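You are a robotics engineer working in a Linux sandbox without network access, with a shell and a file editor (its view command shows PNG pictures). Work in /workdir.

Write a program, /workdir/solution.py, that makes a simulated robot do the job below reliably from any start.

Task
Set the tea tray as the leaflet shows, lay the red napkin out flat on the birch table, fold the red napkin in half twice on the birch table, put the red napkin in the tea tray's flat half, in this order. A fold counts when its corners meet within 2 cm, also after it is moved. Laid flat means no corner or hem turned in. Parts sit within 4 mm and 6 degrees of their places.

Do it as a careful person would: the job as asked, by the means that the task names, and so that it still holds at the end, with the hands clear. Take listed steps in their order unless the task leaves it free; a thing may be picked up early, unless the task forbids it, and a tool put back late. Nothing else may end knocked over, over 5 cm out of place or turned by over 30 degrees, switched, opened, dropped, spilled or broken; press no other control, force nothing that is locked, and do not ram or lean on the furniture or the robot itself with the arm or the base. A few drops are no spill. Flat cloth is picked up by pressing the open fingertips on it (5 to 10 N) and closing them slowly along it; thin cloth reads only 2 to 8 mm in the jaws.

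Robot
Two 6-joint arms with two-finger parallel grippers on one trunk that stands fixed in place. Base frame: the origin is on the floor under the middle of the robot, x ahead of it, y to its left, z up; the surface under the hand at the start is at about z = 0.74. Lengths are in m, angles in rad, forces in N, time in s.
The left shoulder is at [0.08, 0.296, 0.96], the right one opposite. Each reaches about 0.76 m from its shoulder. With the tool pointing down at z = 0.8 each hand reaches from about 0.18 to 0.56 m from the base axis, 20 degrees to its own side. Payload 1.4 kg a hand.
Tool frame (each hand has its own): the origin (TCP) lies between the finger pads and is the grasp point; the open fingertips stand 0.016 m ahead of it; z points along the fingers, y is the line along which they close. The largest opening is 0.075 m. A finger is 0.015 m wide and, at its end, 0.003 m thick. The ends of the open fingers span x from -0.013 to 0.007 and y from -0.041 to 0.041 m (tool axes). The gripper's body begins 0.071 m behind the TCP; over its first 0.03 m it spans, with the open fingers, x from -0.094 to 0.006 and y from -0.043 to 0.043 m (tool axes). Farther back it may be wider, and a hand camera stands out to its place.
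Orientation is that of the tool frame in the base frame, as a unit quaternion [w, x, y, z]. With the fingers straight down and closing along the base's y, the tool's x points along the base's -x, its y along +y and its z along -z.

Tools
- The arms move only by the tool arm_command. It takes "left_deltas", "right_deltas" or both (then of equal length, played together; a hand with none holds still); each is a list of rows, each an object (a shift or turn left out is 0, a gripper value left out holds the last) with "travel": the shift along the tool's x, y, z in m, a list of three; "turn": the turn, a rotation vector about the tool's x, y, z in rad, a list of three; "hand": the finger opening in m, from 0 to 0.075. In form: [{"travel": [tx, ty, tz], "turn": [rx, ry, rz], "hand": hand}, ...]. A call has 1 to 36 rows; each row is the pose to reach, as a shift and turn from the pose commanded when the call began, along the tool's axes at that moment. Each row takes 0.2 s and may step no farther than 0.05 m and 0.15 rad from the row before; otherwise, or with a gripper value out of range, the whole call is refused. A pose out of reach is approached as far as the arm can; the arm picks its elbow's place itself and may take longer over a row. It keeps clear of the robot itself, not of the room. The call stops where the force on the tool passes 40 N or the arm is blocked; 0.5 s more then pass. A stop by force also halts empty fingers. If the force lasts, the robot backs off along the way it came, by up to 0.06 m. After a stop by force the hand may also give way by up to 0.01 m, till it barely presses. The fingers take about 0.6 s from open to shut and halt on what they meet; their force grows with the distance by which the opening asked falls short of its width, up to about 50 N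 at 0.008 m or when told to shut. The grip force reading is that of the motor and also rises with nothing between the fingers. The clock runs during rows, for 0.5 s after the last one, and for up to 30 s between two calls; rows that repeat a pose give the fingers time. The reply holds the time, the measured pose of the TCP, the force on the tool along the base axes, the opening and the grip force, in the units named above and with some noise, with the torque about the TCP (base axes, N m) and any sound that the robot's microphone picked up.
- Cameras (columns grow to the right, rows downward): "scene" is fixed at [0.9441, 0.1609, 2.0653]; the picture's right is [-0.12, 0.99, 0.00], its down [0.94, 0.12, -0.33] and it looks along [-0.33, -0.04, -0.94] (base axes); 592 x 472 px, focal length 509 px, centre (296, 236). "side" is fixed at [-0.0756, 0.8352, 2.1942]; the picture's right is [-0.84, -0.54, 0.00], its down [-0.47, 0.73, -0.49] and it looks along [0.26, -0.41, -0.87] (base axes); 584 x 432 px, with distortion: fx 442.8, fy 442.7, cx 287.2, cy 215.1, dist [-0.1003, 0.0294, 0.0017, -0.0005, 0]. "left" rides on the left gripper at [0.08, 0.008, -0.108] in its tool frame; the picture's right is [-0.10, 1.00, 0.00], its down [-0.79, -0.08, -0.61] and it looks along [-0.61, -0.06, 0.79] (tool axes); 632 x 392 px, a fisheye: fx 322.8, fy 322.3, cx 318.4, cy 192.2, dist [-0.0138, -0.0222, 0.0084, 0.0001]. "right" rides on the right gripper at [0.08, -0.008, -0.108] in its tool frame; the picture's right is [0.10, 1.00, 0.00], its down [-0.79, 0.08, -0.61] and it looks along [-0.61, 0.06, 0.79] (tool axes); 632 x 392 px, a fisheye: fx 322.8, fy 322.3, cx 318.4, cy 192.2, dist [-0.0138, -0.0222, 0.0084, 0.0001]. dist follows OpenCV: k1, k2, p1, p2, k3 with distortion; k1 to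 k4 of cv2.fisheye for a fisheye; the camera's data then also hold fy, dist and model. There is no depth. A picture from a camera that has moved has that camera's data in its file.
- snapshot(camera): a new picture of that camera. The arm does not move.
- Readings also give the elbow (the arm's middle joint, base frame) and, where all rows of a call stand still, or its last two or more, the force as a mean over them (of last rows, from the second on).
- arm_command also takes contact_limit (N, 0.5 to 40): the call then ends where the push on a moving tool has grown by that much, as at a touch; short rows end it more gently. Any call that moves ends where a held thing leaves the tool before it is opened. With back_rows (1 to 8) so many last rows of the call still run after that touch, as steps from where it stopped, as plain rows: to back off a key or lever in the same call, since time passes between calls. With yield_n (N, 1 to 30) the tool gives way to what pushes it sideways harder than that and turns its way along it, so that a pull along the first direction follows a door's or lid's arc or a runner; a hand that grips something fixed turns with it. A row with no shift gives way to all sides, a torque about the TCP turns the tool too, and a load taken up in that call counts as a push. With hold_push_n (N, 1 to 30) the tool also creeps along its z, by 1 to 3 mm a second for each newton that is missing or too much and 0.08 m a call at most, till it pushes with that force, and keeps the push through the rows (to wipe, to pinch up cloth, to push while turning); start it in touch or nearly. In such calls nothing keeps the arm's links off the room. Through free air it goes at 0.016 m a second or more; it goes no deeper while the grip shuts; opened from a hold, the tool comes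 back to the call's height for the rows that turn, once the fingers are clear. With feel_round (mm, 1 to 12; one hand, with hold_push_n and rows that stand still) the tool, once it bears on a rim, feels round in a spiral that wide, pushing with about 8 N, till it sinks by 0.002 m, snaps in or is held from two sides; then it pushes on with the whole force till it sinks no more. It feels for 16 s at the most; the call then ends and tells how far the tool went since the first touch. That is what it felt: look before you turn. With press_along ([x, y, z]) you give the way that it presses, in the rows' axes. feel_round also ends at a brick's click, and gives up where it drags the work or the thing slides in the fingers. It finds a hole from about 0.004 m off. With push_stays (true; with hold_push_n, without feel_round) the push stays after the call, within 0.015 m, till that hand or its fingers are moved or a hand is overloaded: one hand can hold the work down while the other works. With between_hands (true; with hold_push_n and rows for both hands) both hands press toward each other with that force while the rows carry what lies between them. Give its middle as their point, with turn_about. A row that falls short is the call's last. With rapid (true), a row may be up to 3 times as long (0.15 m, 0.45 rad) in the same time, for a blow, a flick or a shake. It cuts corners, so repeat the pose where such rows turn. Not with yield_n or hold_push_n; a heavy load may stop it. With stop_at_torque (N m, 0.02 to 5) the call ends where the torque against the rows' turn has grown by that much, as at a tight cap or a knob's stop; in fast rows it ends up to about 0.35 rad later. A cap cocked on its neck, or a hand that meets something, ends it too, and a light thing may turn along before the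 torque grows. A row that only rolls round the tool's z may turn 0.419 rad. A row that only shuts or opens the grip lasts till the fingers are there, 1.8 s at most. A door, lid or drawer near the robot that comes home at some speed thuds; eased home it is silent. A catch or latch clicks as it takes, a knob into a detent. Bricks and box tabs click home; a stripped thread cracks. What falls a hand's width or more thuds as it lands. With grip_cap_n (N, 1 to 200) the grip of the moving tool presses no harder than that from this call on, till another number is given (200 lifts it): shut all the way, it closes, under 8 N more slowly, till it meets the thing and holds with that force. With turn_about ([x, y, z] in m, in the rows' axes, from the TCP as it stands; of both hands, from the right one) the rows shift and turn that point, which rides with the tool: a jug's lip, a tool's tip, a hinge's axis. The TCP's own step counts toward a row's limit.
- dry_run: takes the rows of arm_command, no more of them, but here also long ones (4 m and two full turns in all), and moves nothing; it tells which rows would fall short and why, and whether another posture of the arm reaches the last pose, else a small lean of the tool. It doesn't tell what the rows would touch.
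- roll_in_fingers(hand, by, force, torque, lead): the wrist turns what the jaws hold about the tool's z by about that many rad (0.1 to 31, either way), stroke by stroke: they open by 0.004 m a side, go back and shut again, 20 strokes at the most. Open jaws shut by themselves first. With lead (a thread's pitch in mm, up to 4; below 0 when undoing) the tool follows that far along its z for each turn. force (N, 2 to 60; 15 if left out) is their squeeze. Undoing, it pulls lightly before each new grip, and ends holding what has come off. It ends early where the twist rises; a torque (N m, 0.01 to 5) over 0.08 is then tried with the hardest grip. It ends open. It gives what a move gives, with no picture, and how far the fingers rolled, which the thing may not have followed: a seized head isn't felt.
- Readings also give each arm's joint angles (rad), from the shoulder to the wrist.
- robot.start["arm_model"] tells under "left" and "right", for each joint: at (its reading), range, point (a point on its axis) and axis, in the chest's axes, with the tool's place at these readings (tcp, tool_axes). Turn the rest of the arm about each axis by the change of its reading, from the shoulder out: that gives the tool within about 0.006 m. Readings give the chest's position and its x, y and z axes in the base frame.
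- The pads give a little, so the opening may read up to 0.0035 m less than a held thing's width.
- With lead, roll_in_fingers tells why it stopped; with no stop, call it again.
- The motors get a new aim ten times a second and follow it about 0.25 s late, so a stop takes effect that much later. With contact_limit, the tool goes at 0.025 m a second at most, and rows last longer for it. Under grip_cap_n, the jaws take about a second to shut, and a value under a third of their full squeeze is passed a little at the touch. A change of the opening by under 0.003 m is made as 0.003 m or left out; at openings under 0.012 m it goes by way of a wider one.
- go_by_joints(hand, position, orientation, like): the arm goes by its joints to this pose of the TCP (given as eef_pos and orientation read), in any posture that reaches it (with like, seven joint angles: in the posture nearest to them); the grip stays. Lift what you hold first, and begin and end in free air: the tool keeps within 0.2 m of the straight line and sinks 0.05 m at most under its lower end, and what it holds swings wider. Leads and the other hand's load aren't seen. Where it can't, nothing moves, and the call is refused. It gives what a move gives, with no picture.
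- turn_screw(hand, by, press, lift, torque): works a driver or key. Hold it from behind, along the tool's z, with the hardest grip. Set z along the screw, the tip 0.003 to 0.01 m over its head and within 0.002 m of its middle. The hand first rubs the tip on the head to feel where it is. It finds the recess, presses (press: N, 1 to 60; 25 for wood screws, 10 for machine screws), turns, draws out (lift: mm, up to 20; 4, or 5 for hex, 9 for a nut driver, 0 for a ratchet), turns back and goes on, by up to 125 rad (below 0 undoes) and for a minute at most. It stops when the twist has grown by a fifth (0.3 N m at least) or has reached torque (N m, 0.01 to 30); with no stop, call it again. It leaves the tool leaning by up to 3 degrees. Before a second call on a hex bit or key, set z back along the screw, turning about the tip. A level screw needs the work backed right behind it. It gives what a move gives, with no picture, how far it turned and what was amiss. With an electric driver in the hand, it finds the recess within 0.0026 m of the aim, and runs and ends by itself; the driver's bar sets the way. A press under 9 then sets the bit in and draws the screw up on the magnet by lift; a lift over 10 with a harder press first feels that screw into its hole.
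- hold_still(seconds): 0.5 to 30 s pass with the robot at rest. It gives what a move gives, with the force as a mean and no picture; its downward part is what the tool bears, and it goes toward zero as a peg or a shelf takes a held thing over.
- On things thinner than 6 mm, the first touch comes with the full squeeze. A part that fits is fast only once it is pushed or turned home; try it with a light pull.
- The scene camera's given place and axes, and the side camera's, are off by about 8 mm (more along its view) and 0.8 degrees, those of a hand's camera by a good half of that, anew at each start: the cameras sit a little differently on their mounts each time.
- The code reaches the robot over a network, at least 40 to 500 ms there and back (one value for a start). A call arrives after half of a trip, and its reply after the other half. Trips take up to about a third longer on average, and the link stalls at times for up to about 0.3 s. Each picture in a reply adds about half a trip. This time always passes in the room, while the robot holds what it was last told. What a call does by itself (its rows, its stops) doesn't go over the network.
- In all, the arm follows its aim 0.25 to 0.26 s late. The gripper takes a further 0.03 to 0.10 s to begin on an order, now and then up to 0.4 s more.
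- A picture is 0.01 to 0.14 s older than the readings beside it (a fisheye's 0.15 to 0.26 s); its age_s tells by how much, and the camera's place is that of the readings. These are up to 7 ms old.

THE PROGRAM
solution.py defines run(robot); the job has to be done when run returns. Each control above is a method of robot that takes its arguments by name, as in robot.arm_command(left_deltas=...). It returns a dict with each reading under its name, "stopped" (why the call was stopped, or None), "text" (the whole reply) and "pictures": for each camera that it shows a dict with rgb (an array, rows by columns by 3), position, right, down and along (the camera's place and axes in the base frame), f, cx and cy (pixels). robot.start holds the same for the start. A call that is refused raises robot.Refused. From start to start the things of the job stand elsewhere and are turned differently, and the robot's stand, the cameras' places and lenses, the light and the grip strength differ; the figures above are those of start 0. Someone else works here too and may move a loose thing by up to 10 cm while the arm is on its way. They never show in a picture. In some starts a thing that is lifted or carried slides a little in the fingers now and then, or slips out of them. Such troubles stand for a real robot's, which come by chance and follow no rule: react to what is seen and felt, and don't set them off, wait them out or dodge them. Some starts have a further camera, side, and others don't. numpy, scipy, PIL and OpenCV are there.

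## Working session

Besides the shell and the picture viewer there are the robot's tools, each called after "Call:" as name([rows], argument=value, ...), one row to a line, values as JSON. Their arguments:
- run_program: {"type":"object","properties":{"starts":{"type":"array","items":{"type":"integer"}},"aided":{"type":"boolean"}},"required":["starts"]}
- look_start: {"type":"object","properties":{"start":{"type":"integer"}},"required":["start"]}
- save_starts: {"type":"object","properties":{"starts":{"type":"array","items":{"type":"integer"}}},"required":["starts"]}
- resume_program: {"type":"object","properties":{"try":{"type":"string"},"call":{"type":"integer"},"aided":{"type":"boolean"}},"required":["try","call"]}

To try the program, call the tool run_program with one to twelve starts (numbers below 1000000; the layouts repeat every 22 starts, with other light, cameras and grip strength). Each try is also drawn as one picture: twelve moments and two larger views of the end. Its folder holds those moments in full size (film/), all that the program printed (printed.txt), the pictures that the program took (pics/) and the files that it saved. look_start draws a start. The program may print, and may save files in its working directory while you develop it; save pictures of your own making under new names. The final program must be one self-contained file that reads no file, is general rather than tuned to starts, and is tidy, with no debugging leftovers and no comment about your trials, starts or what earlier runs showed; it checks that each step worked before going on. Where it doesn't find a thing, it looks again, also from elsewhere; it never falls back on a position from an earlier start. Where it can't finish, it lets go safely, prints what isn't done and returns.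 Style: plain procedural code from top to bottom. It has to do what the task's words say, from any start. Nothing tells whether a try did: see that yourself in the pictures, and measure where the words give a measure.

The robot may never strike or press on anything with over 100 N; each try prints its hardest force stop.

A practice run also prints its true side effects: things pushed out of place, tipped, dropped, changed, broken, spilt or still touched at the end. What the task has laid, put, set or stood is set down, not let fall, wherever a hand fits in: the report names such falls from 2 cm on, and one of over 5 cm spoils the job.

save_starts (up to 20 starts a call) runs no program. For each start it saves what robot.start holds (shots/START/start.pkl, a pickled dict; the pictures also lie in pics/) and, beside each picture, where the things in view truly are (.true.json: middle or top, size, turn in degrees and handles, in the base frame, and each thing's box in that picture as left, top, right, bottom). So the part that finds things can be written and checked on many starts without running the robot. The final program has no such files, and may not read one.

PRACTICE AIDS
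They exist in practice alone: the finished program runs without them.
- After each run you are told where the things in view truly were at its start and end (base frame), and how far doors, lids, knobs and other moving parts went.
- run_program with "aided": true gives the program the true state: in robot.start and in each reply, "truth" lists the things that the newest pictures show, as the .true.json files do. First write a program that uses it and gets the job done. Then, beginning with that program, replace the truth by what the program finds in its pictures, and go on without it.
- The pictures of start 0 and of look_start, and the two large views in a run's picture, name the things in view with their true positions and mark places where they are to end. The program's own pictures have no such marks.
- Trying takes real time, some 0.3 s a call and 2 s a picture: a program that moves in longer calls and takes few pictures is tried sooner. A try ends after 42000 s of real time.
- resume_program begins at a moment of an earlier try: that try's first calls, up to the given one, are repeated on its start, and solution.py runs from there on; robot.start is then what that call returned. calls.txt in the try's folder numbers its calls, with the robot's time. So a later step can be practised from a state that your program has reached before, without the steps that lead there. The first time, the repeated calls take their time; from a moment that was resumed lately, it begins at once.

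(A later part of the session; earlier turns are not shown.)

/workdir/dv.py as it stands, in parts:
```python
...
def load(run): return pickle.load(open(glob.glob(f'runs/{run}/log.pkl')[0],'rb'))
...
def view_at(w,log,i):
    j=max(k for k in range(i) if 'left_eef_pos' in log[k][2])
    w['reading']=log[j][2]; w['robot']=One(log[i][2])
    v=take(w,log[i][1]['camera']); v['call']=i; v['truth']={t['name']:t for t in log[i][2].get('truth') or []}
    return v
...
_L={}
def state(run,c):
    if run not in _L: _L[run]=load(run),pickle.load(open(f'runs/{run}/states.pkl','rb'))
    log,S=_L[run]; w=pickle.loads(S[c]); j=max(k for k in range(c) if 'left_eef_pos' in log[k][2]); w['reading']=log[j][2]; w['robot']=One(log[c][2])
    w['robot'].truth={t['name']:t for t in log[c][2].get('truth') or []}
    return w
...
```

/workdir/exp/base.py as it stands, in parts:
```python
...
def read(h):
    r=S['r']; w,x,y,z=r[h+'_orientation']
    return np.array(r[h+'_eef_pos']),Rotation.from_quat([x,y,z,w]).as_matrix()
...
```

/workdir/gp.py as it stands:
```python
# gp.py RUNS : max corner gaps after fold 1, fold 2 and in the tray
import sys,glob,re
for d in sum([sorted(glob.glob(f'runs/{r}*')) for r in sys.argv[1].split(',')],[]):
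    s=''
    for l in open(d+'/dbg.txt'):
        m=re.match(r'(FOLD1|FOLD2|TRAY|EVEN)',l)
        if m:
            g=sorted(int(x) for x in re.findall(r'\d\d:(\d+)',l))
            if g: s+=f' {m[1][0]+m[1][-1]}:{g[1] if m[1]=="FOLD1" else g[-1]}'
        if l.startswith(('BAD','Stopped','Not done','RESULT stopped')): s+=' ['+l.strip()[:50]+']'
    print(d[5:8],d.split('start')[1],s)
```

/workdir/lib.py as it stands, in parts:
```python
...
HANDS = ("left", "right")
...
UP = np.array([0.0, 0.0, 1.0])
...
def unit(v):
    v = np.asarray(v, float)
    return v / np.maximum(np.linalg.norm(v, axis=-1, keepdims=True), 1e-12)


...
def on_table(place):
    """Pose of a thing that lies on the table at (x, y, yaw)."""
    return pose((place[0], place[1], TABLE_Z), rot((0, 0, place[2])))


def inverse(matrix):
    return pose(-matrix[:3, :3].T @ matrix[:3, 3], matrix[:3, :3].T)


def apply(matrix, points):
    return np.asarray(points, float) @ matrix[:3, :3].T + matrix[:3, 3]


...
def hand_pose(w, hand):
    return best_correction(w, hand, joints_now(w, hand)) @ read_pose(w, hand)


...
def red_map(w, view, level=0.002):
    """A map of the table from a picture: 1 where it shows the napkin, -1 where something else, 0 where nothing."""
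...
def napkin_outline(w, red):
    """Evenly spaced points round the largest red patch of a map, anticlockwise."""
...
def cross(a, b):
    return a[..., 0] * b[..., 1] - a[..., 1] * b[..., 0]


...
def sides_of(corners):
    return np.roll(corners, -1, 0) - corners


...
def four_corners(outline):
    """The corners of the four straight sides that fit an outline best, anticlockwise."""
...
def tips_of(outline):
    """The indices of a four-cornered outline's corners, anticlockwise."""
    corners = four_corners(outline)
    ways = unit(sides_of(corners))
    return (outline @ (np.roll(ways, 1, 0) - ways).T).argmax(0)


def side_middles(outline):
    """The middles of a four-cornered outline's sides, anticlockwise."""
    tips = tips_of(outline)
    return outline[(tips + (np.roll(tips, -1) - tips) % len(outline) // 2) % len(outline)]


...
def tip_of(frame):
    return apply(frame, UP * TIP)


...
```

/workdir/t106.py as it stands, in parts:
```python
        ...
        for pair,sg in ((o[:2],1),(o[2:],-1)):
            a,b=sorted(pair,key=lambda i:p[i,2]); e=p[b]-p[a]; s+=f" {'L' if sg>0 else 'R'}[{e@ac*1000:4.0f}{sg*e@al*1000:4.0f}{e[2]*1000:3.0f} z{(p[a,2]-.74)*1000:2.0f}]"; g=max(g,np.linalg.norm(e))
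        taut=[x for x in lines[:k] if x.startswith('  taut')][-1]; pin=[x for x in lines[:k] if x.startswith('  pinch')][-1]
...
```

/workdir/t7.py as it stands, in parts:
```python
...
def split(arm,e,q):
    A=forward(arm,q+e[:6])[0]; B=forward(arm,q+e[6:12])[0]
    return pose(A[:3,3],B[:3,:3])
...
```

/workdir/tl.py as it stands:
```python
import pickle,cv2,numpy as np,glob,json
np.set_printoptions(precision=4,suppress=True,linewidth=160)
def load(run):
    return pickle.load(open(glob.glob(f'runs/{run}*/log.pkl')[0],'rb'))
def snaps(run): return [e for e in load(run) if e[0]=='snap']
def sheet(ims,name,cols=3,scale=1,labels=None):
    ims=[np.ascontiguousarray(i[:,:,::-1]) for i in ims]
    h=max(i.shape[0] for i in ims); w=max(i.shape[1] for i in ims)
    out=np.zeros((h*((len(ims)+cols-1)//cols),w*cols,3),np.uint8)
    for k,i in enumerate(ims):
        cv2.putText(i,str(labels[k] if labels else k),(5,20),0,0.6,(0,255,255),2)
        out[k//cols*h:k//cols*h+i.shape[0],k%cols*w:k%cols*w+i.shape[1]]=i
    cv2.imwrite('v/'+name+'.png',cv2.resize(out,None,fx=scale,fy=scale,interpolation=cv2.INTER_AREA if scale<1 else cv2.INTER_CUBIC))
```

View /workdir/v/a.png

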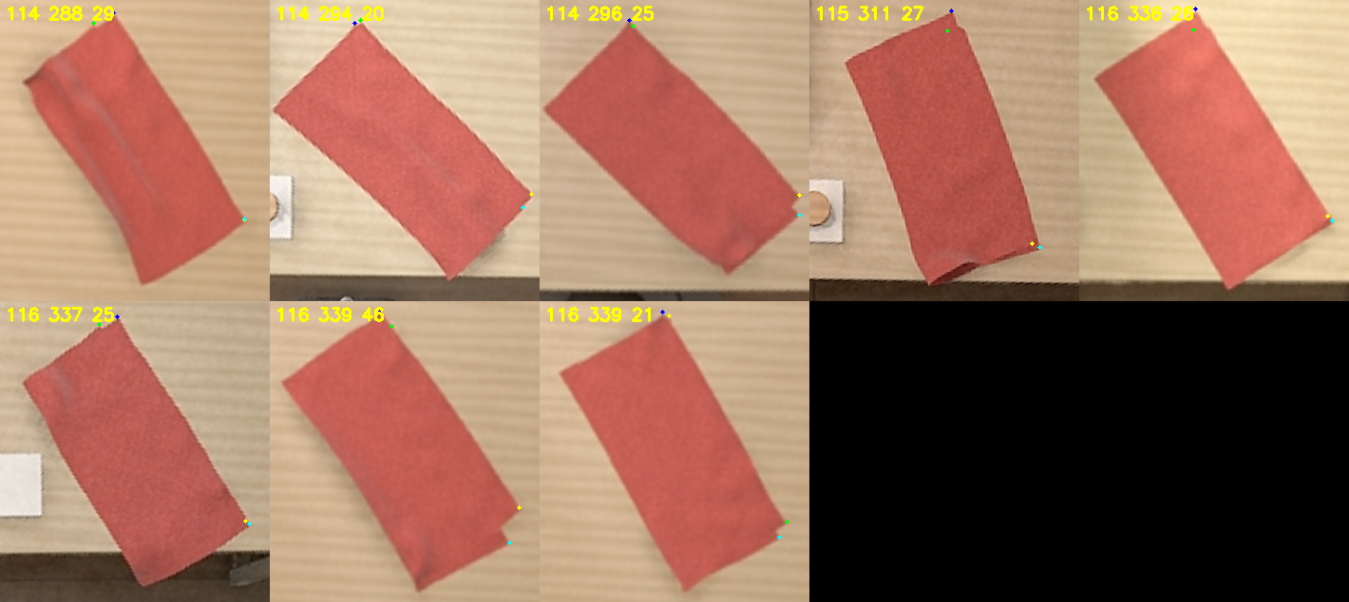

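```bash
cd /workdir && for r in 115_start311 116_start336 116_start339 116_start337; do echo $r; grep -h "^SHOT\|^FLAT\|^  pinch\|^  above\|taut" runs/$r/dbg.txt | awk '{a[NR]=$0} /^FLAT/{k=NR} /SHOT [0-9]+ fold1/{for(i=k-1;i<=NR;i++)print a[i]}' | cut -c1-190 | sed 's/array//g'; done; python3 gp.py 113 114 115
```

```text
115_start311
SHOT 149 flat t 301 open 0.98 top 8 sides [306, 308, 305, 313] diag [443, 429] z [1, 6, 1, 1] w [749, 749]
FLAT ['draw'] 0.996 [309. 309. 307. 315.] [4. 3. 5. 6.] 5 far flat True
  above {'l': ([ 0.2, -1.7, 16.1]), 'r': ([-1.1, -0.5, 11. ])}
  pinch {'l': (0.0022, ([-0.1,  1.1, -1. ])), 'r': (0.0022, ([ 3.4, -0.2, -1.6]))}
  taut 1 [295. 277. 284.]
SHOT 178 hang t 355 open 0.17 top 206 sides [268, 46, 304, 32] diag [305, 271] z [60, 120, 108, 43] w [22, 22]
SHOT 183 laid t 362 open 0.45 top 32 sides [294, 24, 284, 28] diag [308, 270] z [4, 28, 31, 1] w [22, 22]
SHOT 195 fold1 t 386 open 0.51 top 24 sides [312, 13, 298, 27] diag [320, 289] z [3, 7, 1, 1] w [749, 749]
116_start336
SHOT 550 flat t 998 open 1.0 top 12 sides [310, 311, 299, 301] diag [444, 418] z [1, 7, 1, 12] w [746, 750]
FLAT ['draw'] 0.996 [310. 310. 310. 310.] [13.  3.  6.  6.] 9 far flat True
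  above {'l': ([ 0.1, -0.1, 10.3]), 'r': ([-0.7, -0.1, 10.6])}
  pinch {'l': (0.002, ([ 1.6, -3.6, -1.3])), 'r': (0.002, ([ 3.5, -2.2, -1.2]))}
  taut 1 [294. 281. 269.]
SHOT 579 hang t 1052 open 0.13 top 191 sides [305, 28, 303, 30] diag [320, 290] z [64, 44, 34, 57] w [20, 20]
SHOT 582 laid t 1058 open 0.5 top 18 sides [312, 12, 300, 27] diag [321, 291] z [2, 8, 1, 0] w [20, 20]
SHOT 592 fold1 t 1078 open 0.53 top 8 sides [310, 12, 299, 26] diag [319, 290] z [2, 8, 1, 1] w [750, 750]
116_start339
SHOT 509 flat t 835 open 0.98 top 10 sides [307, 311, 304, 311] diag [438, 434] z [1, 8, 1, 1] w [750, 747]
FLAT ['dip'] 0.987 [302. 310. 309. 314.] [3. 2. 9. 9.] 7 far flat True
  above {'l': ([ 2. , -0.8, 11. ]), 'r': ([-0.1,  0.3, 10.8])}
  pinch {'l': (0.0019, ([-0.4,  4.1, -0.8])), 'r': (0.0019, ([ 2.7, -2.1, -1.2]))}
  taut 3 [327. 305. 275.]
SHOT 542 hang t 905 open 0.15 top 192 sides [306, 56, 318, 28] diag [341, 282] z [66, 34, 60, 52] w [19, 19]
SHOT 545 laid t 911 open 0.53 top 24 sides [308, 50, 317, 26] diag [343, 283] z [1, 8, 1, 1] w [19, 19]
SHOT 555 fold1 t 931 open 0.54 top 17 sides [306, 46, 311, 26] diag [337, 280] z [1, 8, 1, 1] w [747, 750]
SHOT 927 flat t 1678 open 0.98 top 11 sides [308, 299, 309, 309] diag [434, 432] z [1, 1, 1, 1] w [747, 750]
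FLAT ['dip'] 0.981 [309. 314. 300. 310.] [ 6.  9. 10.  6.] 9 far flat True
  above {'l': ([ 0. , -0.5, 10.2]), 'r': ([-0.2, -0. , 11.3])}
  pinch {'l': (0.0019, ([-0.1,  2.6, -1.2])), 'r': (0.0022, ([ 3.4, -2.1, -1.4]))}
  taut 2 [310. 290. 271.]
SHOT 957 hang t 1737 open 0.14 top 197 sides [31, 310, 29, 311] diag [328, 292] z [78, 55, 65, 50] w [19, 22]
SHOT 960 laid t 1743 open 0.5 top 23 sides [10, 314, 21, 310] diag [323, 301] z [1, 1, 1, 1] w [19, 22]
SHOT 970 fold1 t 1763 open 0.52 top 17 sides [10, 312, 21, 309] diag [321, 300] z [1, 1, 1, 1] w [750, 750]
116_start337
SHOT 628 flat t 1008 open 0.99 top 10 sides [306, 308, 306, 313] diag [438, 434] z [1, 3, 1, 1] w [749, 749]
FLAT ['draw'] 0.989 [308. 307. 310. 311.] [4. 4. 6. 5.] 6 far flat True
  above {'l': ([-0.1, -0.9, 10.6]), 'r': ([-0. ,  0.4, 10.8])}
  pinch {'l': (0.0018, ([ 3. , -3.7, -1.1])), 'r': (0.0018, ([ 2.2, -3.1, -1.3]))}
  taut 1 [305. 287. 281.]
SHOT 672 hang t 1102 open 0.15 top 191 sides [297, 28, 313, 25] diag [316, 295] z [74, 45, 34, 51] w [21, 18]
SHOT 675 laid t 1108 open 0.47 top 26 sides [307, 8, 316, 17] diag [314, 310] z [1, 4, 1, 1] w [21, 18]
SHOT 685 fold1 t 1126 open 0.51 top 18 sides [305, 7, 316, 25] diag [311, 310] z [1, 4, 1, 1] w [749, 749]
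113 247  F1:8 F2:10 TY:10
113 249  [Stopped: the mint tea tin could not be set in its ]
113 251  F1:8 F2:21 TY:17
113 253  F1:9 [Stopped: bad first fold. Not done: fold it in half]
113 257  F1:8 F2:16 TY:9
113 259  F1:5 F2:7 TY:5
113 260  F1:15 F2:15 TY:19
113 261  [Stopped: the napkin could not be laid flat. Not do]
113 262  F1:5 F2:14 TY:9
113 263  F1:8 F2:120 [Stopped: bad second fold. Not done: fold it in hal]
113 264  F1:10 F2:40 [Stopped: bad second fold. Not done: fold it in hal]
113 277  F1:10 F2:13 TY:19
```

```bash
cd /workdir && python3 gp.py 114,115 2>&1 | cut -c1-110; python3 gp.py 114 | cut -c1-100; cat > t107.py <<'EOF'
# fold-1 pinch places vs true hem middles, and the stagger that came out
from dv import *
import sys,dv,re
for d in sum([sorted(glob.glob(f'runs/{r}*')) for r in sys.argv[1].split(',')],[]):
    run=d[5:]; log=load(run); lines=open(d+'/dbg.txt').read().split('\n')
    for k,l in enumerate(lines):
        if not(l.startswith('SHOT') and 'sides' in l and l.split()[2]=='fold1'): continue
        c=int(l.split()[1]); w=state(run,c); v=view_at(w,log,c); T=v['truth']; tb=w['places']['table']
        M=on_table(tb)@inverse(on_table(np.r_[T['birch table']['top'][:2],0])); p=apply(M,T['red napkin']['own_corners'])
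        ac=np.r_[-w['trail'],0]; al=np.cross(UP,ac); o=np.argsort(-p@al); E={}; tops={}
        for pair,h in ((o[:2],'left'),(o[2:],'right')):
            a,b=sorted(pair,key=lambda i:p[i,2]); E[h]=(a,b)
        cf=int([x for x in lines[:k] if x.startswith('SHOT') and ' flat ' in x][-1].split()[1]); ch=int([x for x in lines[:k] if x.startswith('SHOT') and ' hang ' in x][-1].split()[1])
        q=apply(M,{t['name']:t for t in log[cf][2]['truth']}['red napkin']['own_corners'])
        wf=state(run,cf); vf=view_at(wf,log,cf); ol=napkin_outline(wf,red_map(wf,vf)); mids=side_middles(ol); fc=four_corners(ol); fm=fc+sides_of(fc)/2
        i=[j for j in range(cf,ch) if 'grip_cap_n' in log[j][1]][-8:]; wh=state(run,ch); s=''
        for h in HANDS:
            a,b=E[h]; way=unit((q[b]-q[a])[:2]); m=(q[a]+q[b])[:2]/2; r=[]
            for j in (i[0]-1,i[-1]):
                wh['reading']=log[j][2]; r.append((tip_of(hand_pose(wh,h))[:2]-m)@way*1000)
            near=lambda P:(P[np.linalg.norm(P-m,axis=1).argmin()]-m)@way*1000
            s+=f" {h[0]}: mid{near(mids):4.0f} fit{near(fm):4.0f} hand{r[0]:4.0f}{r[1]:4.0f} len{np.linalg.norm(q[a]-q[b])*1000:4.0f} z{(q[a,2]-.74)*1000:3.0f}{(q[b,2]-.74)*1000:3.0f} ->{(p[b]-p[a])@ac*1000:4.0f} |"
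        print(run[:3],run[9:],s)
    dv._L.clear()
EOF
python3 t107.py 113,114,115,116
```

```text
114 286 
114 287  F1:13 F2:10 TY:20
114 288  F1:29
114 289  F1:10 F2:14 TY:14
114 290  F1:7
114 291  F1:11 F2:11 TY:8
114 292  F1:10 F2:30 TY:21
114 294  F1:20 F2:54
114 295  F1:11 F2:15 TY:17
114 296  F1:25 F2:91
114 298  F1:5 F2:7 TY:9
114 300  F1:8 F2:18 TY:12
115 308  F1:10 F2:312 F2:312 F2:312 F2:312 [BAD second fold] [RESULT stopped the napkin could not be laid flat
115 309  [RESULT stopped the napkin could not be laid flat]
115 310  F1:12 F2:10 [RESULT stopped the napkin is nowhere to be seen on]
115 311  F1:26 F2:30 [RESULT stopped the napkin could not be laid flat]
115 312  F1:9 F2:44 [BAD second fold] F1:5 F2:315 F2:315 F2:315 F2:315 [BAD second fold] [RESULT stopped time 
115 314  F1:8 F2:7 F1:6 F2:11 TY:11
115 316  F1:7 F2:20 [RESULT stopped the napkin is nowhere to be seen on]
115 318  F1:12 F2:7 [RESULT stopped the napkin could not be laid flat]
115 321  F1:11 F2:32 [RESULT stopped the napkin could not be laid flat]
115 322  F1:8 F2:10 [RESULT stopped the napkin is nowhere to be seen on]
115 323  F1:7 F2:5 F1:4 F2:61 [BAD second fold] [RESULT stopped the napkin is nowhere to be seen on]
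115 329  F1:7 F2:21 F1:4 F2:62 [BAD second fold] [RESULT stopped time is up]
114 286 
114 287  F1:13 F2:10 TY:20
114 288  F1:29
114 289  F1:10 F2:14 TY:14
114 290  F1:7
114 291  F1:11 F2:11 TY:8
114 292  F1:10 F2:30 TY:21
114 294  F1:20 F2:54
114 295  F1:11 F2:15 TY:17
114 296  F1:25 F2:91
114 298  F1:5 F2:7 TY:9
114 300  F1:8 F2:18 TY:12
113 247  l: mid  -0 fit  -0 hand   2   6 len 310 z  1  5 ->   1 | r: mid   0 fit   1 hand  -7  -4 len 315 z  1  1 ->   6 |
113 251  l: mid  -3 fit  -1 hand  -2   3 len 307 z  1  6 ->  -4 | r: mid  -0 fit   2 hand -11  -9 len 318 z  1  1 ->   2 |
113 253  l: mid  -2 fit  -0 hand   1   4 len 307 z  1  5 ->  -2 | r: mid   1 fit   1 hand  -7  -7 len 315 z  1  1 ->   4 |
113 257  l: mid  -4 fit  -5 hand  -2   3 len 309 z  1  1 ->  -7 | r: mid   1 fit   2 hand  -5  -3 len 310 z  1  1 ->   6 |
113 259  l: mid  -3 fit  -2 hand   1   3 len 309 z  1  2 ->  -3 | r: mid   1 fit   0 hand -10  -8 len 313 z  1  1 ->  -1 |
113 260  l: mid  -2 fit  -4 hand   7  11 len 302 z  1  9 ->  -4 | r: mid   0 fit   2 hand -11 -10 len 315 z  2  4 ->  14 |
113 262  l: mid  -2 fit  -2 hand   3   7 len 308 z  1  1 ->  -2 | r: mid   1 fit   1 hand  -4  -3 len 315 z  1  1 ->  -1 |
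113 263  l: mid  -2 fit   3 hand  -3   1 len 311 z  1  1 ->  -1 | r: mid  -6 fit  -4 hand -19 -15 len 307 z 22  1 ->   4 |
113 264  l: mid  -3 fit   0 hand   7  11 len 309 z  1  8 ->  -0 | r: mid  -1 fit   1 hand -10 -10 len 317 z  4  1 ->   2 |
113 277  l: mid  -2 fit  -1 hand   2   7 len 305 z  1  8 ->  -1 | r: mid   1 fit   3 hand -15 -12 len 312 z  8  2 ->   2 |
114 287  l: mid  -2 fit   1 hand   2   6 len 301 z  1  6 ->   0 | r: mid   0 fit   3 hand -11  -9 len 317 z  1  1 ->   7 |
114 288  l: mid  -2 fit   0 hand   0   6 len 310 z  1  6 ->   0 | r: mid  -0 fit  -1 hand   8   7 len 316 z  1  1 ->  29 |
114 289  l: mid  -1 fit  -0 hand   6   9 len 307 z  1  6 ->  -0 | r: mid  -2 fit  -2 hand  -1   1 len 308 z  1  1 ->   6 |
114 290  l: mid  -3 fit  -2 hand   4   4 len 307 z  1  5 ->  -1 | r: mid   0 fit   2 hand  -7  -6 len 314 z  1  1 ->   0 |
114 291  l: mid  -1 fit  -0 hand   5   9 len 313 z  1  3 ->   2 | r: mid  -1 fit   1 hand  -5  -5 len 312 z  1  1 ->   7 |
114 292  l: mid   0 fit   1 hand   7  10 len 313 z  1  5 ->   2 | r: mid   0 fit  -1 hand -10  -6 len 310 z  1  1 ->   4 |
114 294  l: mid  -1 fit  -0 hand  -3   1 len 306 z  1  4 -> -20 | r: mid  -1 fit   4 hand  -2  -1 len 313 z  1  1 ->   8 |
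114 295  l: mid  -0 fit   1 hand   3   6 len 306 z  1 10 ->   2 | r: mid   0 fit   3 hand  -6  -6 len 314 z  1  7 ->   4 |
114 296  l: mid  -1 fit   3 hand   0   2 len 313 z  1  1 -> -18 | r: mid  -1 fit   1 hand  -8  -3 len 310 z  3  1 ->  -1 |
114 298  l: mid  -1 fit   0 hand  -4  -1 len 308 z  1  3 ->  -4 | r: mid   0 fit   1 hand  -4  -2 len 313 z  1  1 ->   1 |
114 300  l: mid  -1 fit  -1 hand  -4  -1 len 311 z  1  4 ->  -3 | r: mid   0 fit   3 hand  -4  -2 len 311 z  1 10 ->   3 |
115 308  l: mid  -1 fit   1 hand  -3   2 len 307 z  1  9 ->  -3 | r: mid   0 fit   3 hand  -2  -1 len 312 z  1  1 ->   7 |
115 310  l: mid  -0 fit   1 hand   5   7 len 311 z  1  7 ->   2 | r: mid   1 fit   1 hand  -6  -6 len 316 z  1  1 ->   3 |
115 311  l: mid  -0 fit   1 hand   9  10 len 308 z  1  6 ->   8 | r: mid   0 fit   2 hand -10  -6 len 313 z  1  1 -> -12 |
115 312  l: mid   0 fit   1 hand   7  10 len 312 z  1  5 ->  -2 | r: mid  -1 fit   1 hand  -7  -5 len 313 z  1  5 ->   3 |
115 312  l: mid   1 fit   1 hand  -1   3 len 307 z  1  2 ->  -1 | r: mid  -2 fit  -3 hand -10 -10 len 311 z 13  1 ->   2 |
115 314  l: mid   0 fit   2 hand   2   5 len 310 z  1  4 ->   1 | r: mid   0 fit   1 hand  -9  -7 len 311 z  1  1 ->   4 |
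115 314  l: mid  -4 fit  -1 hand  -1   2 len 309 z  2  5 ->  -4 | r: mid  -2 fit   1 hand  -6  -4 len 310 z  7  1 ->  -0 |
115 316  l: mid  -1 fit  -1 hand  -4   0 len 308 z  1  5 ->  -2 | r: mid  -1 fit   2 hand  -7  -2 len 314 z  1  1 ->   4 |
115 318  l: mid  -0 fit   1 hand   6   7 len 305 z  1  1 ->  -1 | r: mid   2 fit   3 hand  -7  -5 len 315 z  1  1 ->  12 |
115 321  l: mid  -1 fit   0 hand   0   3 len 304 z  1  8 ->   1 | r: mid  -1 fit   4 hand -11  -5 len 315 z  4  1 ->  10 |
115 322  l: mid  -1 fit   3 hand   0   3 len 312 z  1  5 ->   2 | r: mid   2 fit   2 hand  -4   1 len 312 z  1  1 ->   2 |
115 323  l: mid  -1 fit  -2 hand  -3  -1 len 312 z  1  1 ->  -3 | r: mid   2 fit   3 hand  -3  -2 len 314 z  1  1 ->   7 |
115 323  l: mid  -0 fit   1 hand   0   4 len 308 z  1  1 ->   1 | r: mid  -1 fit   1 hand -14 -12 len 315 z  3  1 ->   2 |
115 329  l: mid  -1 fit   1 hand   2   5 len 312 z  1  1 ->   1 | r: mid  -1 fit   2 hand  -8  -3 len 312 z  1  1 ->   5 |
115 329  l: mid   2 fit  -1 hand   6   2 len 315 z  1  1 ->  -0 | r: mid   1 fit   0 hand   5   2 len 314 z  1  3 ->   2 |
116 330  l: mid  -3 fit  -0 hand   4   5 len 311 z  1  9 ->   1 | r: mid   0 fit   4 hand  -6   0 len 313 z  1  1 ->   8 |
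116 331  l: mid  -2 fit   1 hand   5   9 len 313 z  1  3 ->   4 | r: mid  -2 fit  -0 hand  -8  -3 len 313 z  2  1 ->   7 |
116 333  l: mid  -1 fit  -1 hand  11  16 len 301 z  1  6 ->  -0 | r: mid  -0 fit  -2 hand  -0   4 len 306 z  1  1 ->   6 |
116 334  l: mid   1 fit   2 hand   9  11 len 309 z  1  8 ->   4 | r: mid  -1 fit   1 hand -10  -6 len 314 z  1  3 ->   4 |
116 335  l: mid  -1 fit   1 hand   1   3 len 308 z  1  2 ->   0 | r: mid   1 fit  -0 hand  -4  -2 len 314 z  1  1 ->   7 |
116 336  l: mid  -2 fit  -0 hand  10  12 len 311 z  1  7 ->   3 | r: mid   0 fit  -4 hand -26 -22 len 301 z 12  1 -> -16 |
116 337  l: mid  -1 fit   0 hand -44 -43 len 308 z  1  3 ->   2 | r: mid   1 fit   0 hand  27  25 len 313 z  1  1 ->  25 |
116 339  l: mid  -2 fit   2 hand   2   2 len 311 z  1  8 -> -32 | r: mid   0 fit   5 hand  -8  -3 len 311 z  1  1 ->   3 |
116 339  l: mid  -1 fit   2 hand  -3  -3 len 309 z  1  1 -> -18 | r: mid   1 fit   3 hand  -8  -3 len 308 z  1  1 ->   5 |
116 340  l: mid  -1 fit   4 hand  -5  -5 len 313 z  1  1 ->   1 | r: mid  -1 fit   3 hand  -9  -3 len 308 z  6  1 ->   5 |
116 343  l: mid  -2 fit  -1 hand  -3  -1 len 309 z  1  1 ->   0 | r: mid  -1 fit  -2 hand -13 -10 len 310 z 12  1 ->   8 |
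```

```bash
cd /workdir && awk '{a[NR]=$0} /^FLAT/{k=NR} /SHOT [0-9]+ fold1/{for(i=k-1;i<=NR;i++)print a[i]}' runs/116_start336/dbg.txt | cut -c1-200 | sed 's/array//g'; grep -n "def hand_pose" -B14 -A22 src/a_base.py
```

```text
CHECKPOINT flat12 call 550 t 998.3
FLAT ['draw'] 0.996 [310. 310. 310. 310.] [13.  3.  6.  6.] 9 far flat True
  fold 2.96 {'l': [(-82, 20), (-132, 39)], 'r': [(-262, 0), (30, 35)]}
  fresh red 0.0
  look 555 [  0.     0.     0.84 142.  ] [-1.   2.1  3.5  4.4  1.4 -1.2  0.   0.   0.   0.   0. ]
  cloth shift left [-2. -2.] 1.0
  look 556 [ 0.    0.    0.67 84.  ] [ 0.1  2.7  1.8 -4.  -2.1  4.4  0.   0.   0.   0.   0. ]
  cloth shift right [4. 2.] 1.0
  above {'l': ([ 0.1, -0.1, 10.3]), 'r': ([-0.7, -0.1, 10.6])}
  press {'l': (([-2.2,  2. , -0.6]), 6.7, -0.5), 'r': (([-2.1, -0.4, -1.6]), 7.7, 0.2)}
  press {'l': (([-2.1,  1.4, -1.3]), 10.9, -0.5), 'r': (([-1.8, -0.3, -2.9]), 11.8, 0.2)}
  press {'l': (([-1.3,  0.5, -2.1]), 15.2, -0.4), 'r': (([-1.5, -0.5, -3.8]), 14.7, 0.5)}
  pinch {'l': (0.002, ([ 1.6, -3.6, -1.3])), 'r': (0.002, ([ 3.5, -2.2, -1.2]))}
  taut 1 [294. 281. 269.]
SHOT 579 hang t 1052 open 0.13 top 191 sides [305, 28, 303, 30] diag [320, 290] z [64, 44, 34, 57] w [20, 20]
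SHOT 582 laid t 1058 open 0.5 top 18 sides [312, 12, 300, 27] diag [321, 291] z [2, 8, 1, 0] w [20, 20]
SHOT 592 fold1 t 1078 open 0.53 top 8 sides [310, 12, 299, 26] diag [319, 290] z [2, 8, 1, 1] w [750, 750]
165-    bend = q[..., 2] - arm["crank"] - max(errors[2], 0)
166-    ends = np.minimum(q - errors[:6] - arm["range"][:, 0], arm["range"][:, 1] - q + errors[:6]).min(-1)
167-    return np.minimum(ends, 0.98 - np.cos(np.maximum(bend, 0)) + np.minimum(bend, 0))
168-
169-
170-def joints_now(w, hand):
171-    return np.array(w["reading"][hand + "_joint angles"])[JOINTS]
172-
173-
174-def read_pose(w, hand):
175-    s, x, y, z = w["reading"][hand + "_orientation"]
176-    return pose(w["reading"][hand + "_eef_pos"], Rotation.from_quat([x, y, z, s]).as_matrix())
177-
178-
179:def hand_pose(w, hand):
180-    return best_correction(w, hand, joints_now(w, hand)) @ read_pose(w, hand)
181-
182-
183-def opening(w, hand):
184-    return w["reading"][hand + "_width"]
185-
186-
187-# ---------------------------------------------------------------- moving
188-
189-def play(w, paths, grips=None, **options):
190-    """Run rows of tool poses, one list per hand; `grips` holds an opening, or one per row. True if all ran."""
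191-    count = max(len(path) for path in paths.values())
192-    for first in range(0, count, 36):
193-        rows = {}
194-        for hand, path in paths.items():
195-            rows[hand + "_deltas"] = []
196-            origin = inverse(w["commanded"][hand])
197-            for index in range(first, min(first + 36, count)):
198-                w["commanded"][hand] = as_read(w, hand, path[min(index, len(path) - 1)])
199-                step = origin @ w["commanded"][hand]
200-                row = {"travel": step[:3, 3].tolist(), "turn": rotvec(step[:3, :3]).tolist()}
201-                if grips and hand in grips:
```

```bash
cd /workdir && cat > /tmp/t.py <<'EOF'
from dv import *
run='116_start336'; log=load(run)
wf=state(run,550); vf=view_at(wf,log,550); ol=napkin_outline(wf,red_map(wf,vf)); print(side_middles(ol),ol[tips_of(ol)])
tb=wf['places']['table']; T=vf['truth']
print(apply(on_table(tb)@inverse(on_table(np.r_[T['birch table']['top'][:2],0])),T['red napkin']['own_corners']))
wh=state(run,579)
for j in range(557,572):
    if 'left_eef_pos' in log[j][2]:
        wh['reading']=log[j][2]; print(j,'grip_cap_n' in log[j][1],[np.round(tip_of(hand_pose(wh,h)),4) for h in HANDS])
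EOF
cp /tmp/t.py t108.py; python3 t108.py
```

```text
[[ 0.3583 -0.1347]
 [ 0.533  -0.2624]
 [ 0.6647 -0.0822]
 [ 0.4898  0.0458]] [[ 0.347   0.0152]
 [ 0.3841 -0.2867]
 [ 0.6827 -0.2316]
 [ 0.6327  0.067 ]]
[[ 0.6374  0.0739  0.741 ]
 [ 0.6872 -0.2323  0.747 ]
 [ 0.382  -0.2891  0.741 ]
 [ 0.3442  0.007   0.752 ]]
557 False [array([0.4949, 0.0229, 0.7736]), array([ 0.5283, -0.2427,  0.7713])]
558 False [array([0.495 , 0.0228, 0.7734]), array([ 0.5287, -0.2427,  0.771 ])]
559 False [array([0.4949, 0.0228, 0.7732]), array([ 0.5286, -0.2427,  0.7709])]
560 False [array([0.4933, 0.0221, 0.753 ]), array([ 0.5298, -0.2447,  0.7509])]
561 False [array([0.494 , 0.0216, 0.7528]), array([ 0.5298, -0.2447,  0.7504])]
562 False [array([0.4939, 0.0215, 0.7527]), array([ 0.5298, -0.2448,  0.7506])]
563 False [array([0.4916, 0.0236, 0.7418]), array([ 0.5285, -0.245 ,  0.7384])]
564 False [array([0.4917, 0.0231, 0.7411]), array([ 0.5287, -0.2449,  0.7371])]
565 False [array([0.4924, 0.0221, 0.7402]), array([ 0.5291, -0.2451,  0.7362])]
566 True [array([0.4947, 0.0205, 0.7405]), array([ 0.5319, -0.2448,  0.7365])]
567 True [array([0.4945, 0.0198, 0.7405]), array([ 0.5332, -0.245 ,  0.7362])]
568 True [array([0.4957, 0.0194, 0.7404]), array([ 0.5336, -0.2458,  0.7363])]
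569 True [array([0.4958, 0.0187, 0.7407]), array([ 0.5337, -0.2463,  0.7364])]
570 True [array([0.4957, 0.0186, 0.7406]), array([ 0.534 , -0.2464,  0.7364])]
571 True [array([0.4955, 0.0179, 0.7405]), array([ 0.534 , -0.2463,  0.736 ])]
```

```bash
cd /workdir && sed -i "s/((o\[:2\],'left'),(o\[2:\],'right'))/((o[:2],'right'),(o[2:],'left'))/" t107.py && sed -i "s/'L' if sg>0 else 'R'/'R' if sg>0 else 'L'/" t106.py && python3 t107.py 113,114,115,116 | sed 's/mid//g;s/fit//g;s/hand/h/g;s/len//g'
```

```text
113 247  l:    0    1 h  -1   3  315 z  1  1 ->   6 | r:   -0   -0 h  -3  -0  310 z  1  5 ->   1 |
113 251  l:   -0    2 h  -3   2  318 z  1  1 ->   2 | r:   -3   -1 h  -4  -2  307 z  1  6 ->  -4 |
113 253  l:    1    1 h  -3   1  315 z  1  1 ->   4 | r:   -2   -0 h  -2  -1  307 z  1  5 ->  -2 |
113 257  l:    1    2 h  -3   3  310 z  1  1 ->   6 | r:   -4   -5 h  -4  -1  309 z  1  1 ->  -7 |
113 259  l:    1    0 h  -1   1  313 z  1  1 ->  -1 | r:   -3   -2 h  -4  -2  309 z  1  2 ->  -3 |
113 260  l:    0    2 h  -1   2  315 z  2  4 ->  14 | r:   -2   -4 h  -3  -2  302 z  1  9 ->  -4 |
113 262  l:    1    1 h   1   5  315 z  1  1 ->  -1 | r:   -2   -2 h  -1  -1  308 z  1  1 ->  -2 |
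113 263  l:   -6   -4 h  -8  -5  307 z 22  1 ->   4 | r:   -2    3 h  -3   1  311 z  1  1 ->  -1 |
113 264  l:   -1    1 h  -3   1  317 z  4  1 ->   2 | r:   -3    0 h  -3  -2  309 z  1  8 ->  -0 |
113 277  l:    1    3 h  -3   2  312 z  8  2 ->   2 | r:   -2   -1 h  -5  -2  305 z  1  8 ->  -1 |
114 287  l:    0    3 h  -3   1  317 z  1  1 ->   7 | r:   -2    1 h  -5  -3  301 z  1  6 ->   0 |
114 288  l:   -0   -1 h   2  -3  316 z  1  1 ->  29 | r:   -2    0 h  -4  -3  310 z  1  6 ->   0 |
114 289  l:   -2   -2 h  -3   0  308 z  1  1 ->   6 | r:   -1   -0 h  -2  -1  307 z  1  6 ->  -0 |
114 290  l:    0    2 h  -0  -0  314 z  1  1 ->   0 | r:   -3   -2 h  -4  -3  307 z  1  5 ->  -1 |
114 291  l:   -1    1 h  -1   3  312 z  1  1 ->   7 | r:   -1   -0 h  -2  -1  313 z  1  3 ->   2 |
114 292  l:    0   -1 h   0   3  310 z  1  1 ->   4 | r:    0    1 h  -3   2  313 z  1  5 ->   2 |
114 294  l:   -1    4 h  -0   3  313 z  1  1 ->   8 | r:   -1   -0 h  -0   1  306 z  1  4 -> -20 |
114 295  l:    0    3 h  -1   2  314 z  1  7 ->   4 | r:   -0    1 h  -2  -1  306 z  1 10 ->   2 |
114 296  l:   -1    1 h  -1   0  310 z  3  1 ->  -1 | r:   -1    3 h  -4   1  313 z  1  1 -> -18 |
114 298  l:    0    1 h  -2   2  313 z  1  1 ->   1 | r:   -1    0 h  -2  -0  308 z  1  3 ->  -4 |
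114 300  l:    0    3 h  -1   1  311 z  1 10 ->   3 | r:   -1   -1 h  -4  -2  311 z  1  4 ->  -3 |
115 308  l:    0    3 h  -2   2  312 z  1  1 ->   7 | r:   -1    1 h  -1   0  307 z  1  9 ->  -3 |
115 310  l:    1    1 h  -2  -0  316 z  1  1 ->   3 | r:   -0    1 h  -0   0  311 z  1  7 ->   2 |
115 311  l:    0    2 h  -1   1  313 z  1  1 -> -12 | r:   -0    1 h  -1   4  308 z  1  6 ->   8 |
115 312  l:   -1    1 h  -0   3  313 z  1  5 ->   3 | r:    0    1 h  -3  -1  312 z  1  5 ->  -2 |
115 312  l:   -2   -3 h  -3   1  311 z 13  1 ->   2 | r:    1    1 h  -2  -2  307 z  1  2 ->  -1 |
115 314  l:    0    1 h  -3   0  311 z  1  1 ->   4 | r:    0    2 h  -2  -0  310 z  1  4 ->   1 |
115 314  l:   -2    1 h  -1   2  310 z  7  1 ->  -0 | r:   -4   -1 h  -3  -1  309 z  2  5 ->  -4 |
115 316  l:   -1    2 h  -3   2  314 z  1  1 ->   4 | r:   -1   -1 h  -4   1  308 z  1  5 ->  -2 |
115 318  l:    2    3 h   1   3  315 z  1  1 ->  12 | r:   -0    1 h  -3  -1  305 z  1  1 ->  -1 |
115 321  l:   -1    4 h  -4  -0  315 z  4  1 ->  10 | r:   -1    0 h  -2   3  304 z  1  8 ->   1 |
115 322  l:    2    2 h   0   3  312 z  1  1 ->   2 | r:   -1    3 h  -3   2  312 z  1  5 ->   2 |
115 323  l:    2    3 h  -1   2  314 z  1  1 ->   7 | r:   -1   -2 h  -2  -1  312 z  1  1 ->  -3 |
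115 323  l:   -1    1 h  -3   0  315 z  3  1 ->   2 | r:   -0    1 h  -2  -1  308 z  1  1 ->   1 |
115 329  l:   -1    2 h  -3   0  312 z  1  1 ->   5 | r:   -1    1 h  -3   1  312 z  1  1 ->   1 |
115 329  l:    1    0 h   1  -3  314 z  1  3 ->   2 | r:    2   -1 h   2  -1  315 z  1  1 ->  -0 |
116 330  l:    0    4 h  -1   1  313 z  1  1 ->   8 | r:   -3   -0 h  -3   3  311 z  1  9 ->   1 |
116 331  l:   -2   -0 h  -1   2  313 z  2  1 ->   7 | r:   -2    1 h  -4   0  313 z  1  3 ->   4 |
116 333  l:   -0   -2 h  -1   4  306 z  1  1 ->   6 | r:   -1   -1 h  -2   3  301 z  1  6 ->  -0 |
116 334  l:   -1    1 h  -1   0  314 z  1  3 ->   4 | r:    1    2 h  -1   4  309 z  1  8 ->   4 |
116 335  l:    1   -0 h   1   3  314 z  1  1 ->   7 | r:   -1    1 h  -3  -1  308 z  1  2 ->   0 |
116 336  l:    0   -4 h  -2  -1  301 z 12  1 -> -16 | r:   -2   -0 h  -3   2  311 z  1  7 ->   3 |
116 337  l:    1    0 h  47  46  313 z  1  1 ->  25 | r:   -1    0 h -24 -22  308 z  1  3 ->   2 |
116 339  l:    0    5 h   0   0  311 z  1  1 ->   3 | r:   -2    2 h  -3   1  311 z  1  8 -> -32 |
116 339  l:    1    3 h   0   0  308 z  1  1 ->   5 | r:   -1    2 h  -3   2  309 z  1  1 -> -18 |
116 340  l:   -1    3 h  -0  -0  308 z  6  1 ->   5 | r:   -1    4 h  -4   2  313 z  1  1 ->   1 |
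116 343  l:   -1   -2 h  -3  -1  310 z 12  1 ->   8 | r:   -2   -1 h  -5  -1  309 z  1  1 ->   0 |
```

```bash
cd /workdir && cat > t109.py <<'EOF'
# t109.py RUN_startK:n,... tag hand cols scale : hand picture at the tag just before the n-th fold1 shot
from dv import *
import sys,dv
ims=[];L=[]
for a in sys.argv[1].split(','):
    run,_,n=a.partition(':'); run=run[:3]+'_start'+run[4:]; log=load(run); S=[(int(l.split()[1]),l.split()[2]) for l in open(f'runs/{run}/dbg.txt') if l.startswith('SHOT')]
    k=[i for i,s in enumerate(S) if s[1]=='fold1'][int(n or 0)]
    for tag in sys.argv[2].split(','):
        c=[s[0] for s in S[:k] if s[1]==tag][-1]; c+=sys.argv[3]=='right'
        im=log[c][2]['pictures'][sys.argv[3]]['rgb']; ims.append(np.uint8(255*(im/255)**.7)[:300,150:490].copy()); L.append(a+' '+tag)
sheet(ims,'a',int(sys.argv[4]),float(sys.argv[5]),L)
EOF
python3 t109.py 114_294,114_296,116_339,116_339:1,116_330,116_331,116_335,116_340 hang,laid right 4 1
```

```text
(no output)
```

View /workdir/v/a.png

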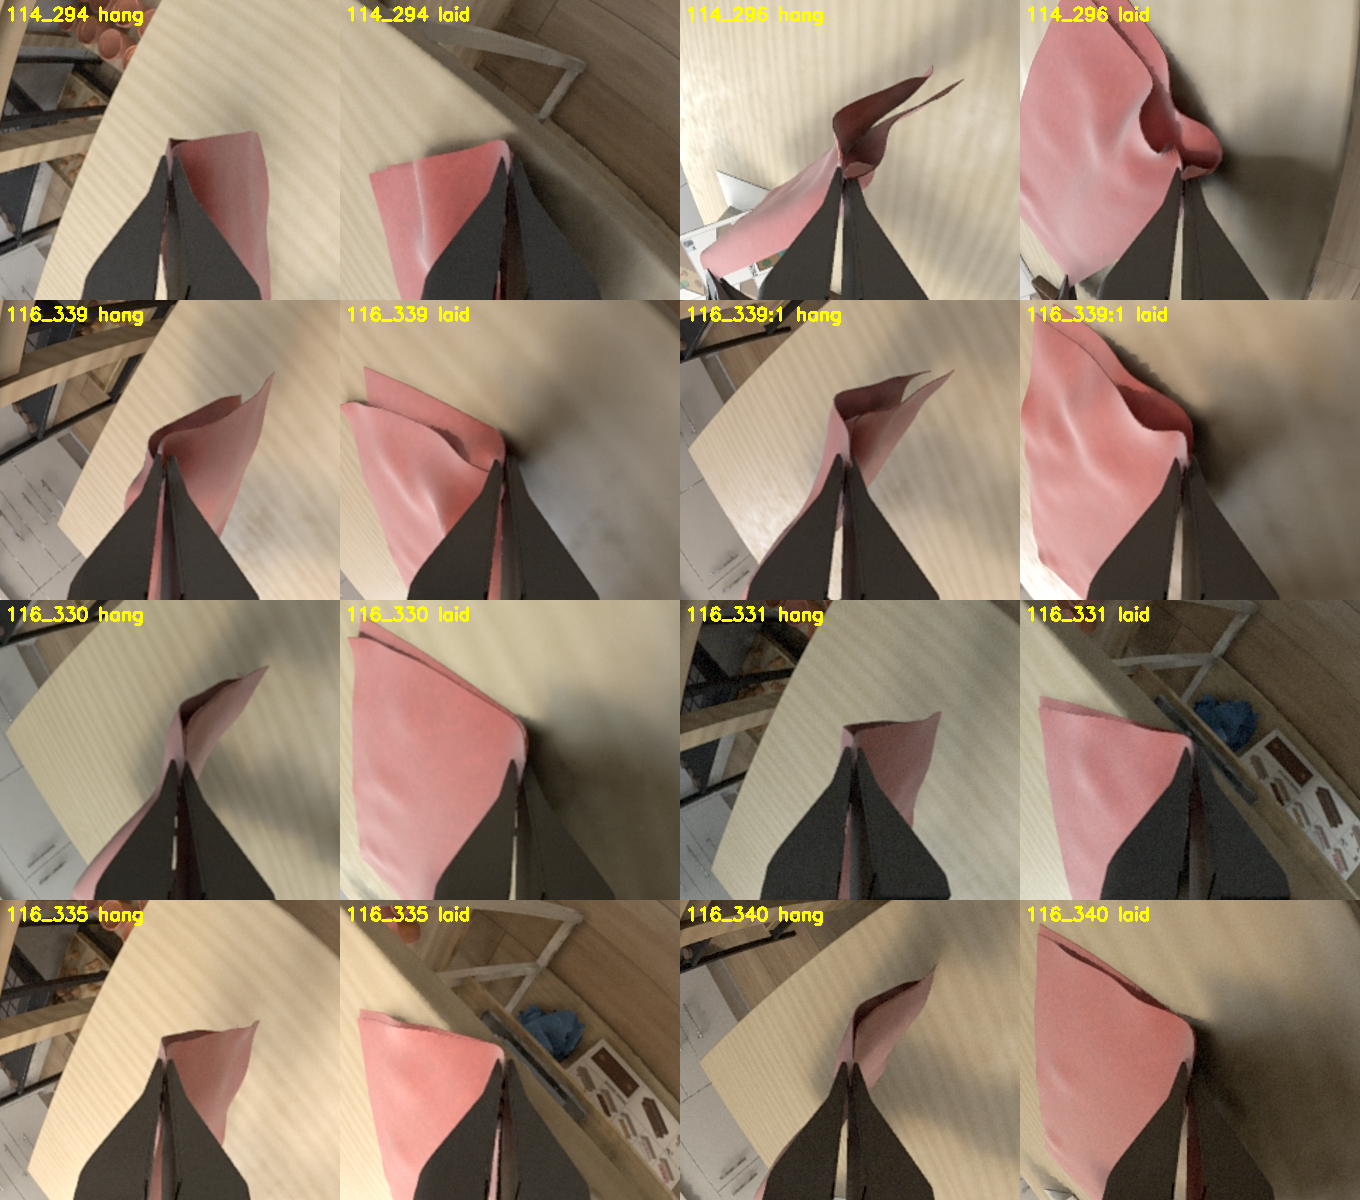

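```bash
cd /workdir && cat exp/o5.py | head -30; ls runs/116_start339/w_*; grep -n "CHECKPOINT flat" runs/116_start339/dbg.txt | tr '\n' ' '; sed -n 500,514p runs/116_start339/calls.txt | cut -c1-100
```

```text
STATE={207:'054_start207',208:'054_start208',198:'054_start198',218:'054_start218',201:'054_start201'}
def tell(w,tag):
    c=tcorners(w); r=w['reading']; print(' ',tag,'w',r['left_width'],r['right_width'],'F',r['left_grip_force'],r['right_grip_force'],'len',np.round(np.linalg.norm([c[0]-c[1],c[2]-c[3],c[1]-c[2],c[0]-c[3]],axis=1)*1000),'z',np.round((c[:,2]-.74)*1000))
def report(w):
    red,o=seen(w,'fold2'); c=four_corners(o); k=np.linalg.norm(c-tcorners(w)[:,:2].mean(0),axis=1).argmin()
    print('  at',np.round(turned(tcorners(w)[:,:2]-c[k],-bearing(sides_of(c)[k]))*1000).astype(int).tolist())
    return red,o
def finish(w,routes,lag=0):
    done=carry(w,routes,.1,lag)
    w["crease"]=[tip_of(hand_pose(w,hand))[:2] for hand in HANDS]
    shot(w,'laid',HANDS)
    let_down(w,HANDS,(tip_of(routes["left"][-2])-tip_of(routes["left"][-1]))[:2])
    return report(w)
def ridge(w,red,o,cin,force,high,inset,level,wide):
    mid=side_middles(o); k=creased_side(w,o); line=middle_line(mid,k,(cin,inset))
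    mark,routes=plan_fold(w,[line],second_fold_places(w)); print('  fold',round(mark,2),routes and describe(routes))
    e=np.r_[unit(line['right']-line['left']),0]; span=np.linalg.norm(line['right']-line['left'])
    T=hover(w,{h:r[0] for h,r in routes.items()},red,PINCH,True)
    move(w,'right',shifted(T['right'],.06*UP+.03*e),speed=.08,grip=wide)
    pinch(w,press(w,{'left':T['left']},{'left':force}),{'left':0*UP})
    toward_h=span-np.sqrt(span**2-(high-level)**2)
    move(w,'left',shifted(T['left'],high*UP+.5*toward_h*e),speed=.05,rest=2); shot(w,'ridge',['right']); tell(w,'ridge')
    G=shifted(T['right'],level*UP-.5*toward_h*e)
    move(w,'right',shifted(G,.03*UP+.01*e),shifted(G,.004*UP),speed=.05); settle(w,['right']); move(w,'right',G,speed=.03,rest=2)
    for x in (wide/2,.01,0,0): play(w,{'right':[G]},{'right':x})
    shot(w,'took',['right']); tell(w,'took')
    move_hands(w,{h:[shifted(T[h],(high+.005)*UP)] for h in HANDS},.05,rest=1)
    finish(w,{h:[r[0]]+r[2:] for h,r in routes.items()})
def run(robot):
    w=resumed(robot,'/workdir/runs/%s/w_fold1.pkl'%STATE[start_number()])
runs/116_start339/w_flat0.pkl
runs/116_start339/w_flat1.pkl
runs/116_start339/w_flat10.pkl
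runs/116_start339/w_flat11.pkl
runs/116_start339/w_flat12.pkl
runs/116_start339/w_flat13.pkl
runs/116_start339/w_flat14.pkl
runs/116_start339/w_flat15.pkl
runs/116_start339/w_flat16.pkl
runs/116_start339/w_flat17.pkl
runs/116_start339/w_flat18.pkl
runs/116_start339/w_flat19.pkl
runs/116_start339/w_flat2.pkl
runs/116_start339/w_flat3.pkl
runs/116_start339/w_flat4.pkl
runs/116_start339/w_flat5.pkl
runs/116_start339/w_flat6.pkl
runs/116_start339/w_flat7.pkl
runs/116_start339/w_flat8.pkl
runs/116_start339/w_flat9.pkl
runs/116_start339/w_fold1_555.pkl
runs/116_start339/w_fold1_970.pkl
runs/116_start339/w_fold2_1021.pkl
runs/116_start339/w_tray_1069.pkl
274:CHECKPOINT flat0 call 415 t 654.6 280:CHECKPOINT flat1 call 432 t 690.2 288:CHECKPOINT flat2 call 450 t 731.7 309:CHECKPOINT flat3 call 493 t 803.0 315:CHECKPOINT flat4 call 509 t 835.1 346:CHECKPOINT flat0 call 584 t 982.5 352:CHECKPOINT flat1 call 600 t 1018.7 360:CHECKPOINT flat2 call 618 t 1060.2 366:CHECKPOINT flat3 call 634 t 1090.6 372:CHECKPOINT flat4 call 650 t 1122.5 380:CHECKPOINT flat5 call 669 t 1161.6 386:CHECKPOINT flat6 call 685 t 1192.4 392:CHECKPOINT flat7 call 701 t 1224.9 400:CHECKPOINT flat8 call 719 t 1265.5 406:CHECKPOINT flat9 call 735 t 1296.0 412:CHECKPOINT flat10 call 750 t 1325.1 418:CHECKPOINT flat11 call 766 t 1358.8 426:CHECKPOINT flat12 call 785 t 1399.9 446:CHECKPOINT flat13 call 825 t 1470.0 452:CHECKPOINT flat14 call 841 t 1501.1 460:CHECKPOINT flat15 call 860 t 1539.4 466:CHECKPOINT flat16 call 876 t 1572.4 472:CHECKPOINT flat17 call 892 t 1601.7 480:CHECKPOINT flat18 call 911 t 1645.5 486:CHECKPOINT flat19 call 927 t 1678.2 500 815.5 s hold_still
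501 817.1 s arm_command
502 824.5 s arm_command
503 825.6 s arm_command
504 827.6 s arm_command
505 828.8 s hold_still
506 830.1 s hold_still
507 835.1 s arm_command
508 835.5 s snapshot
509 835.9 s snapshot
510 852.4 s arm_command
511 858.2 s arm_command
512 859.4 s hold_still
513 860.7 s hold_still
514 860.9 s snapshot
```

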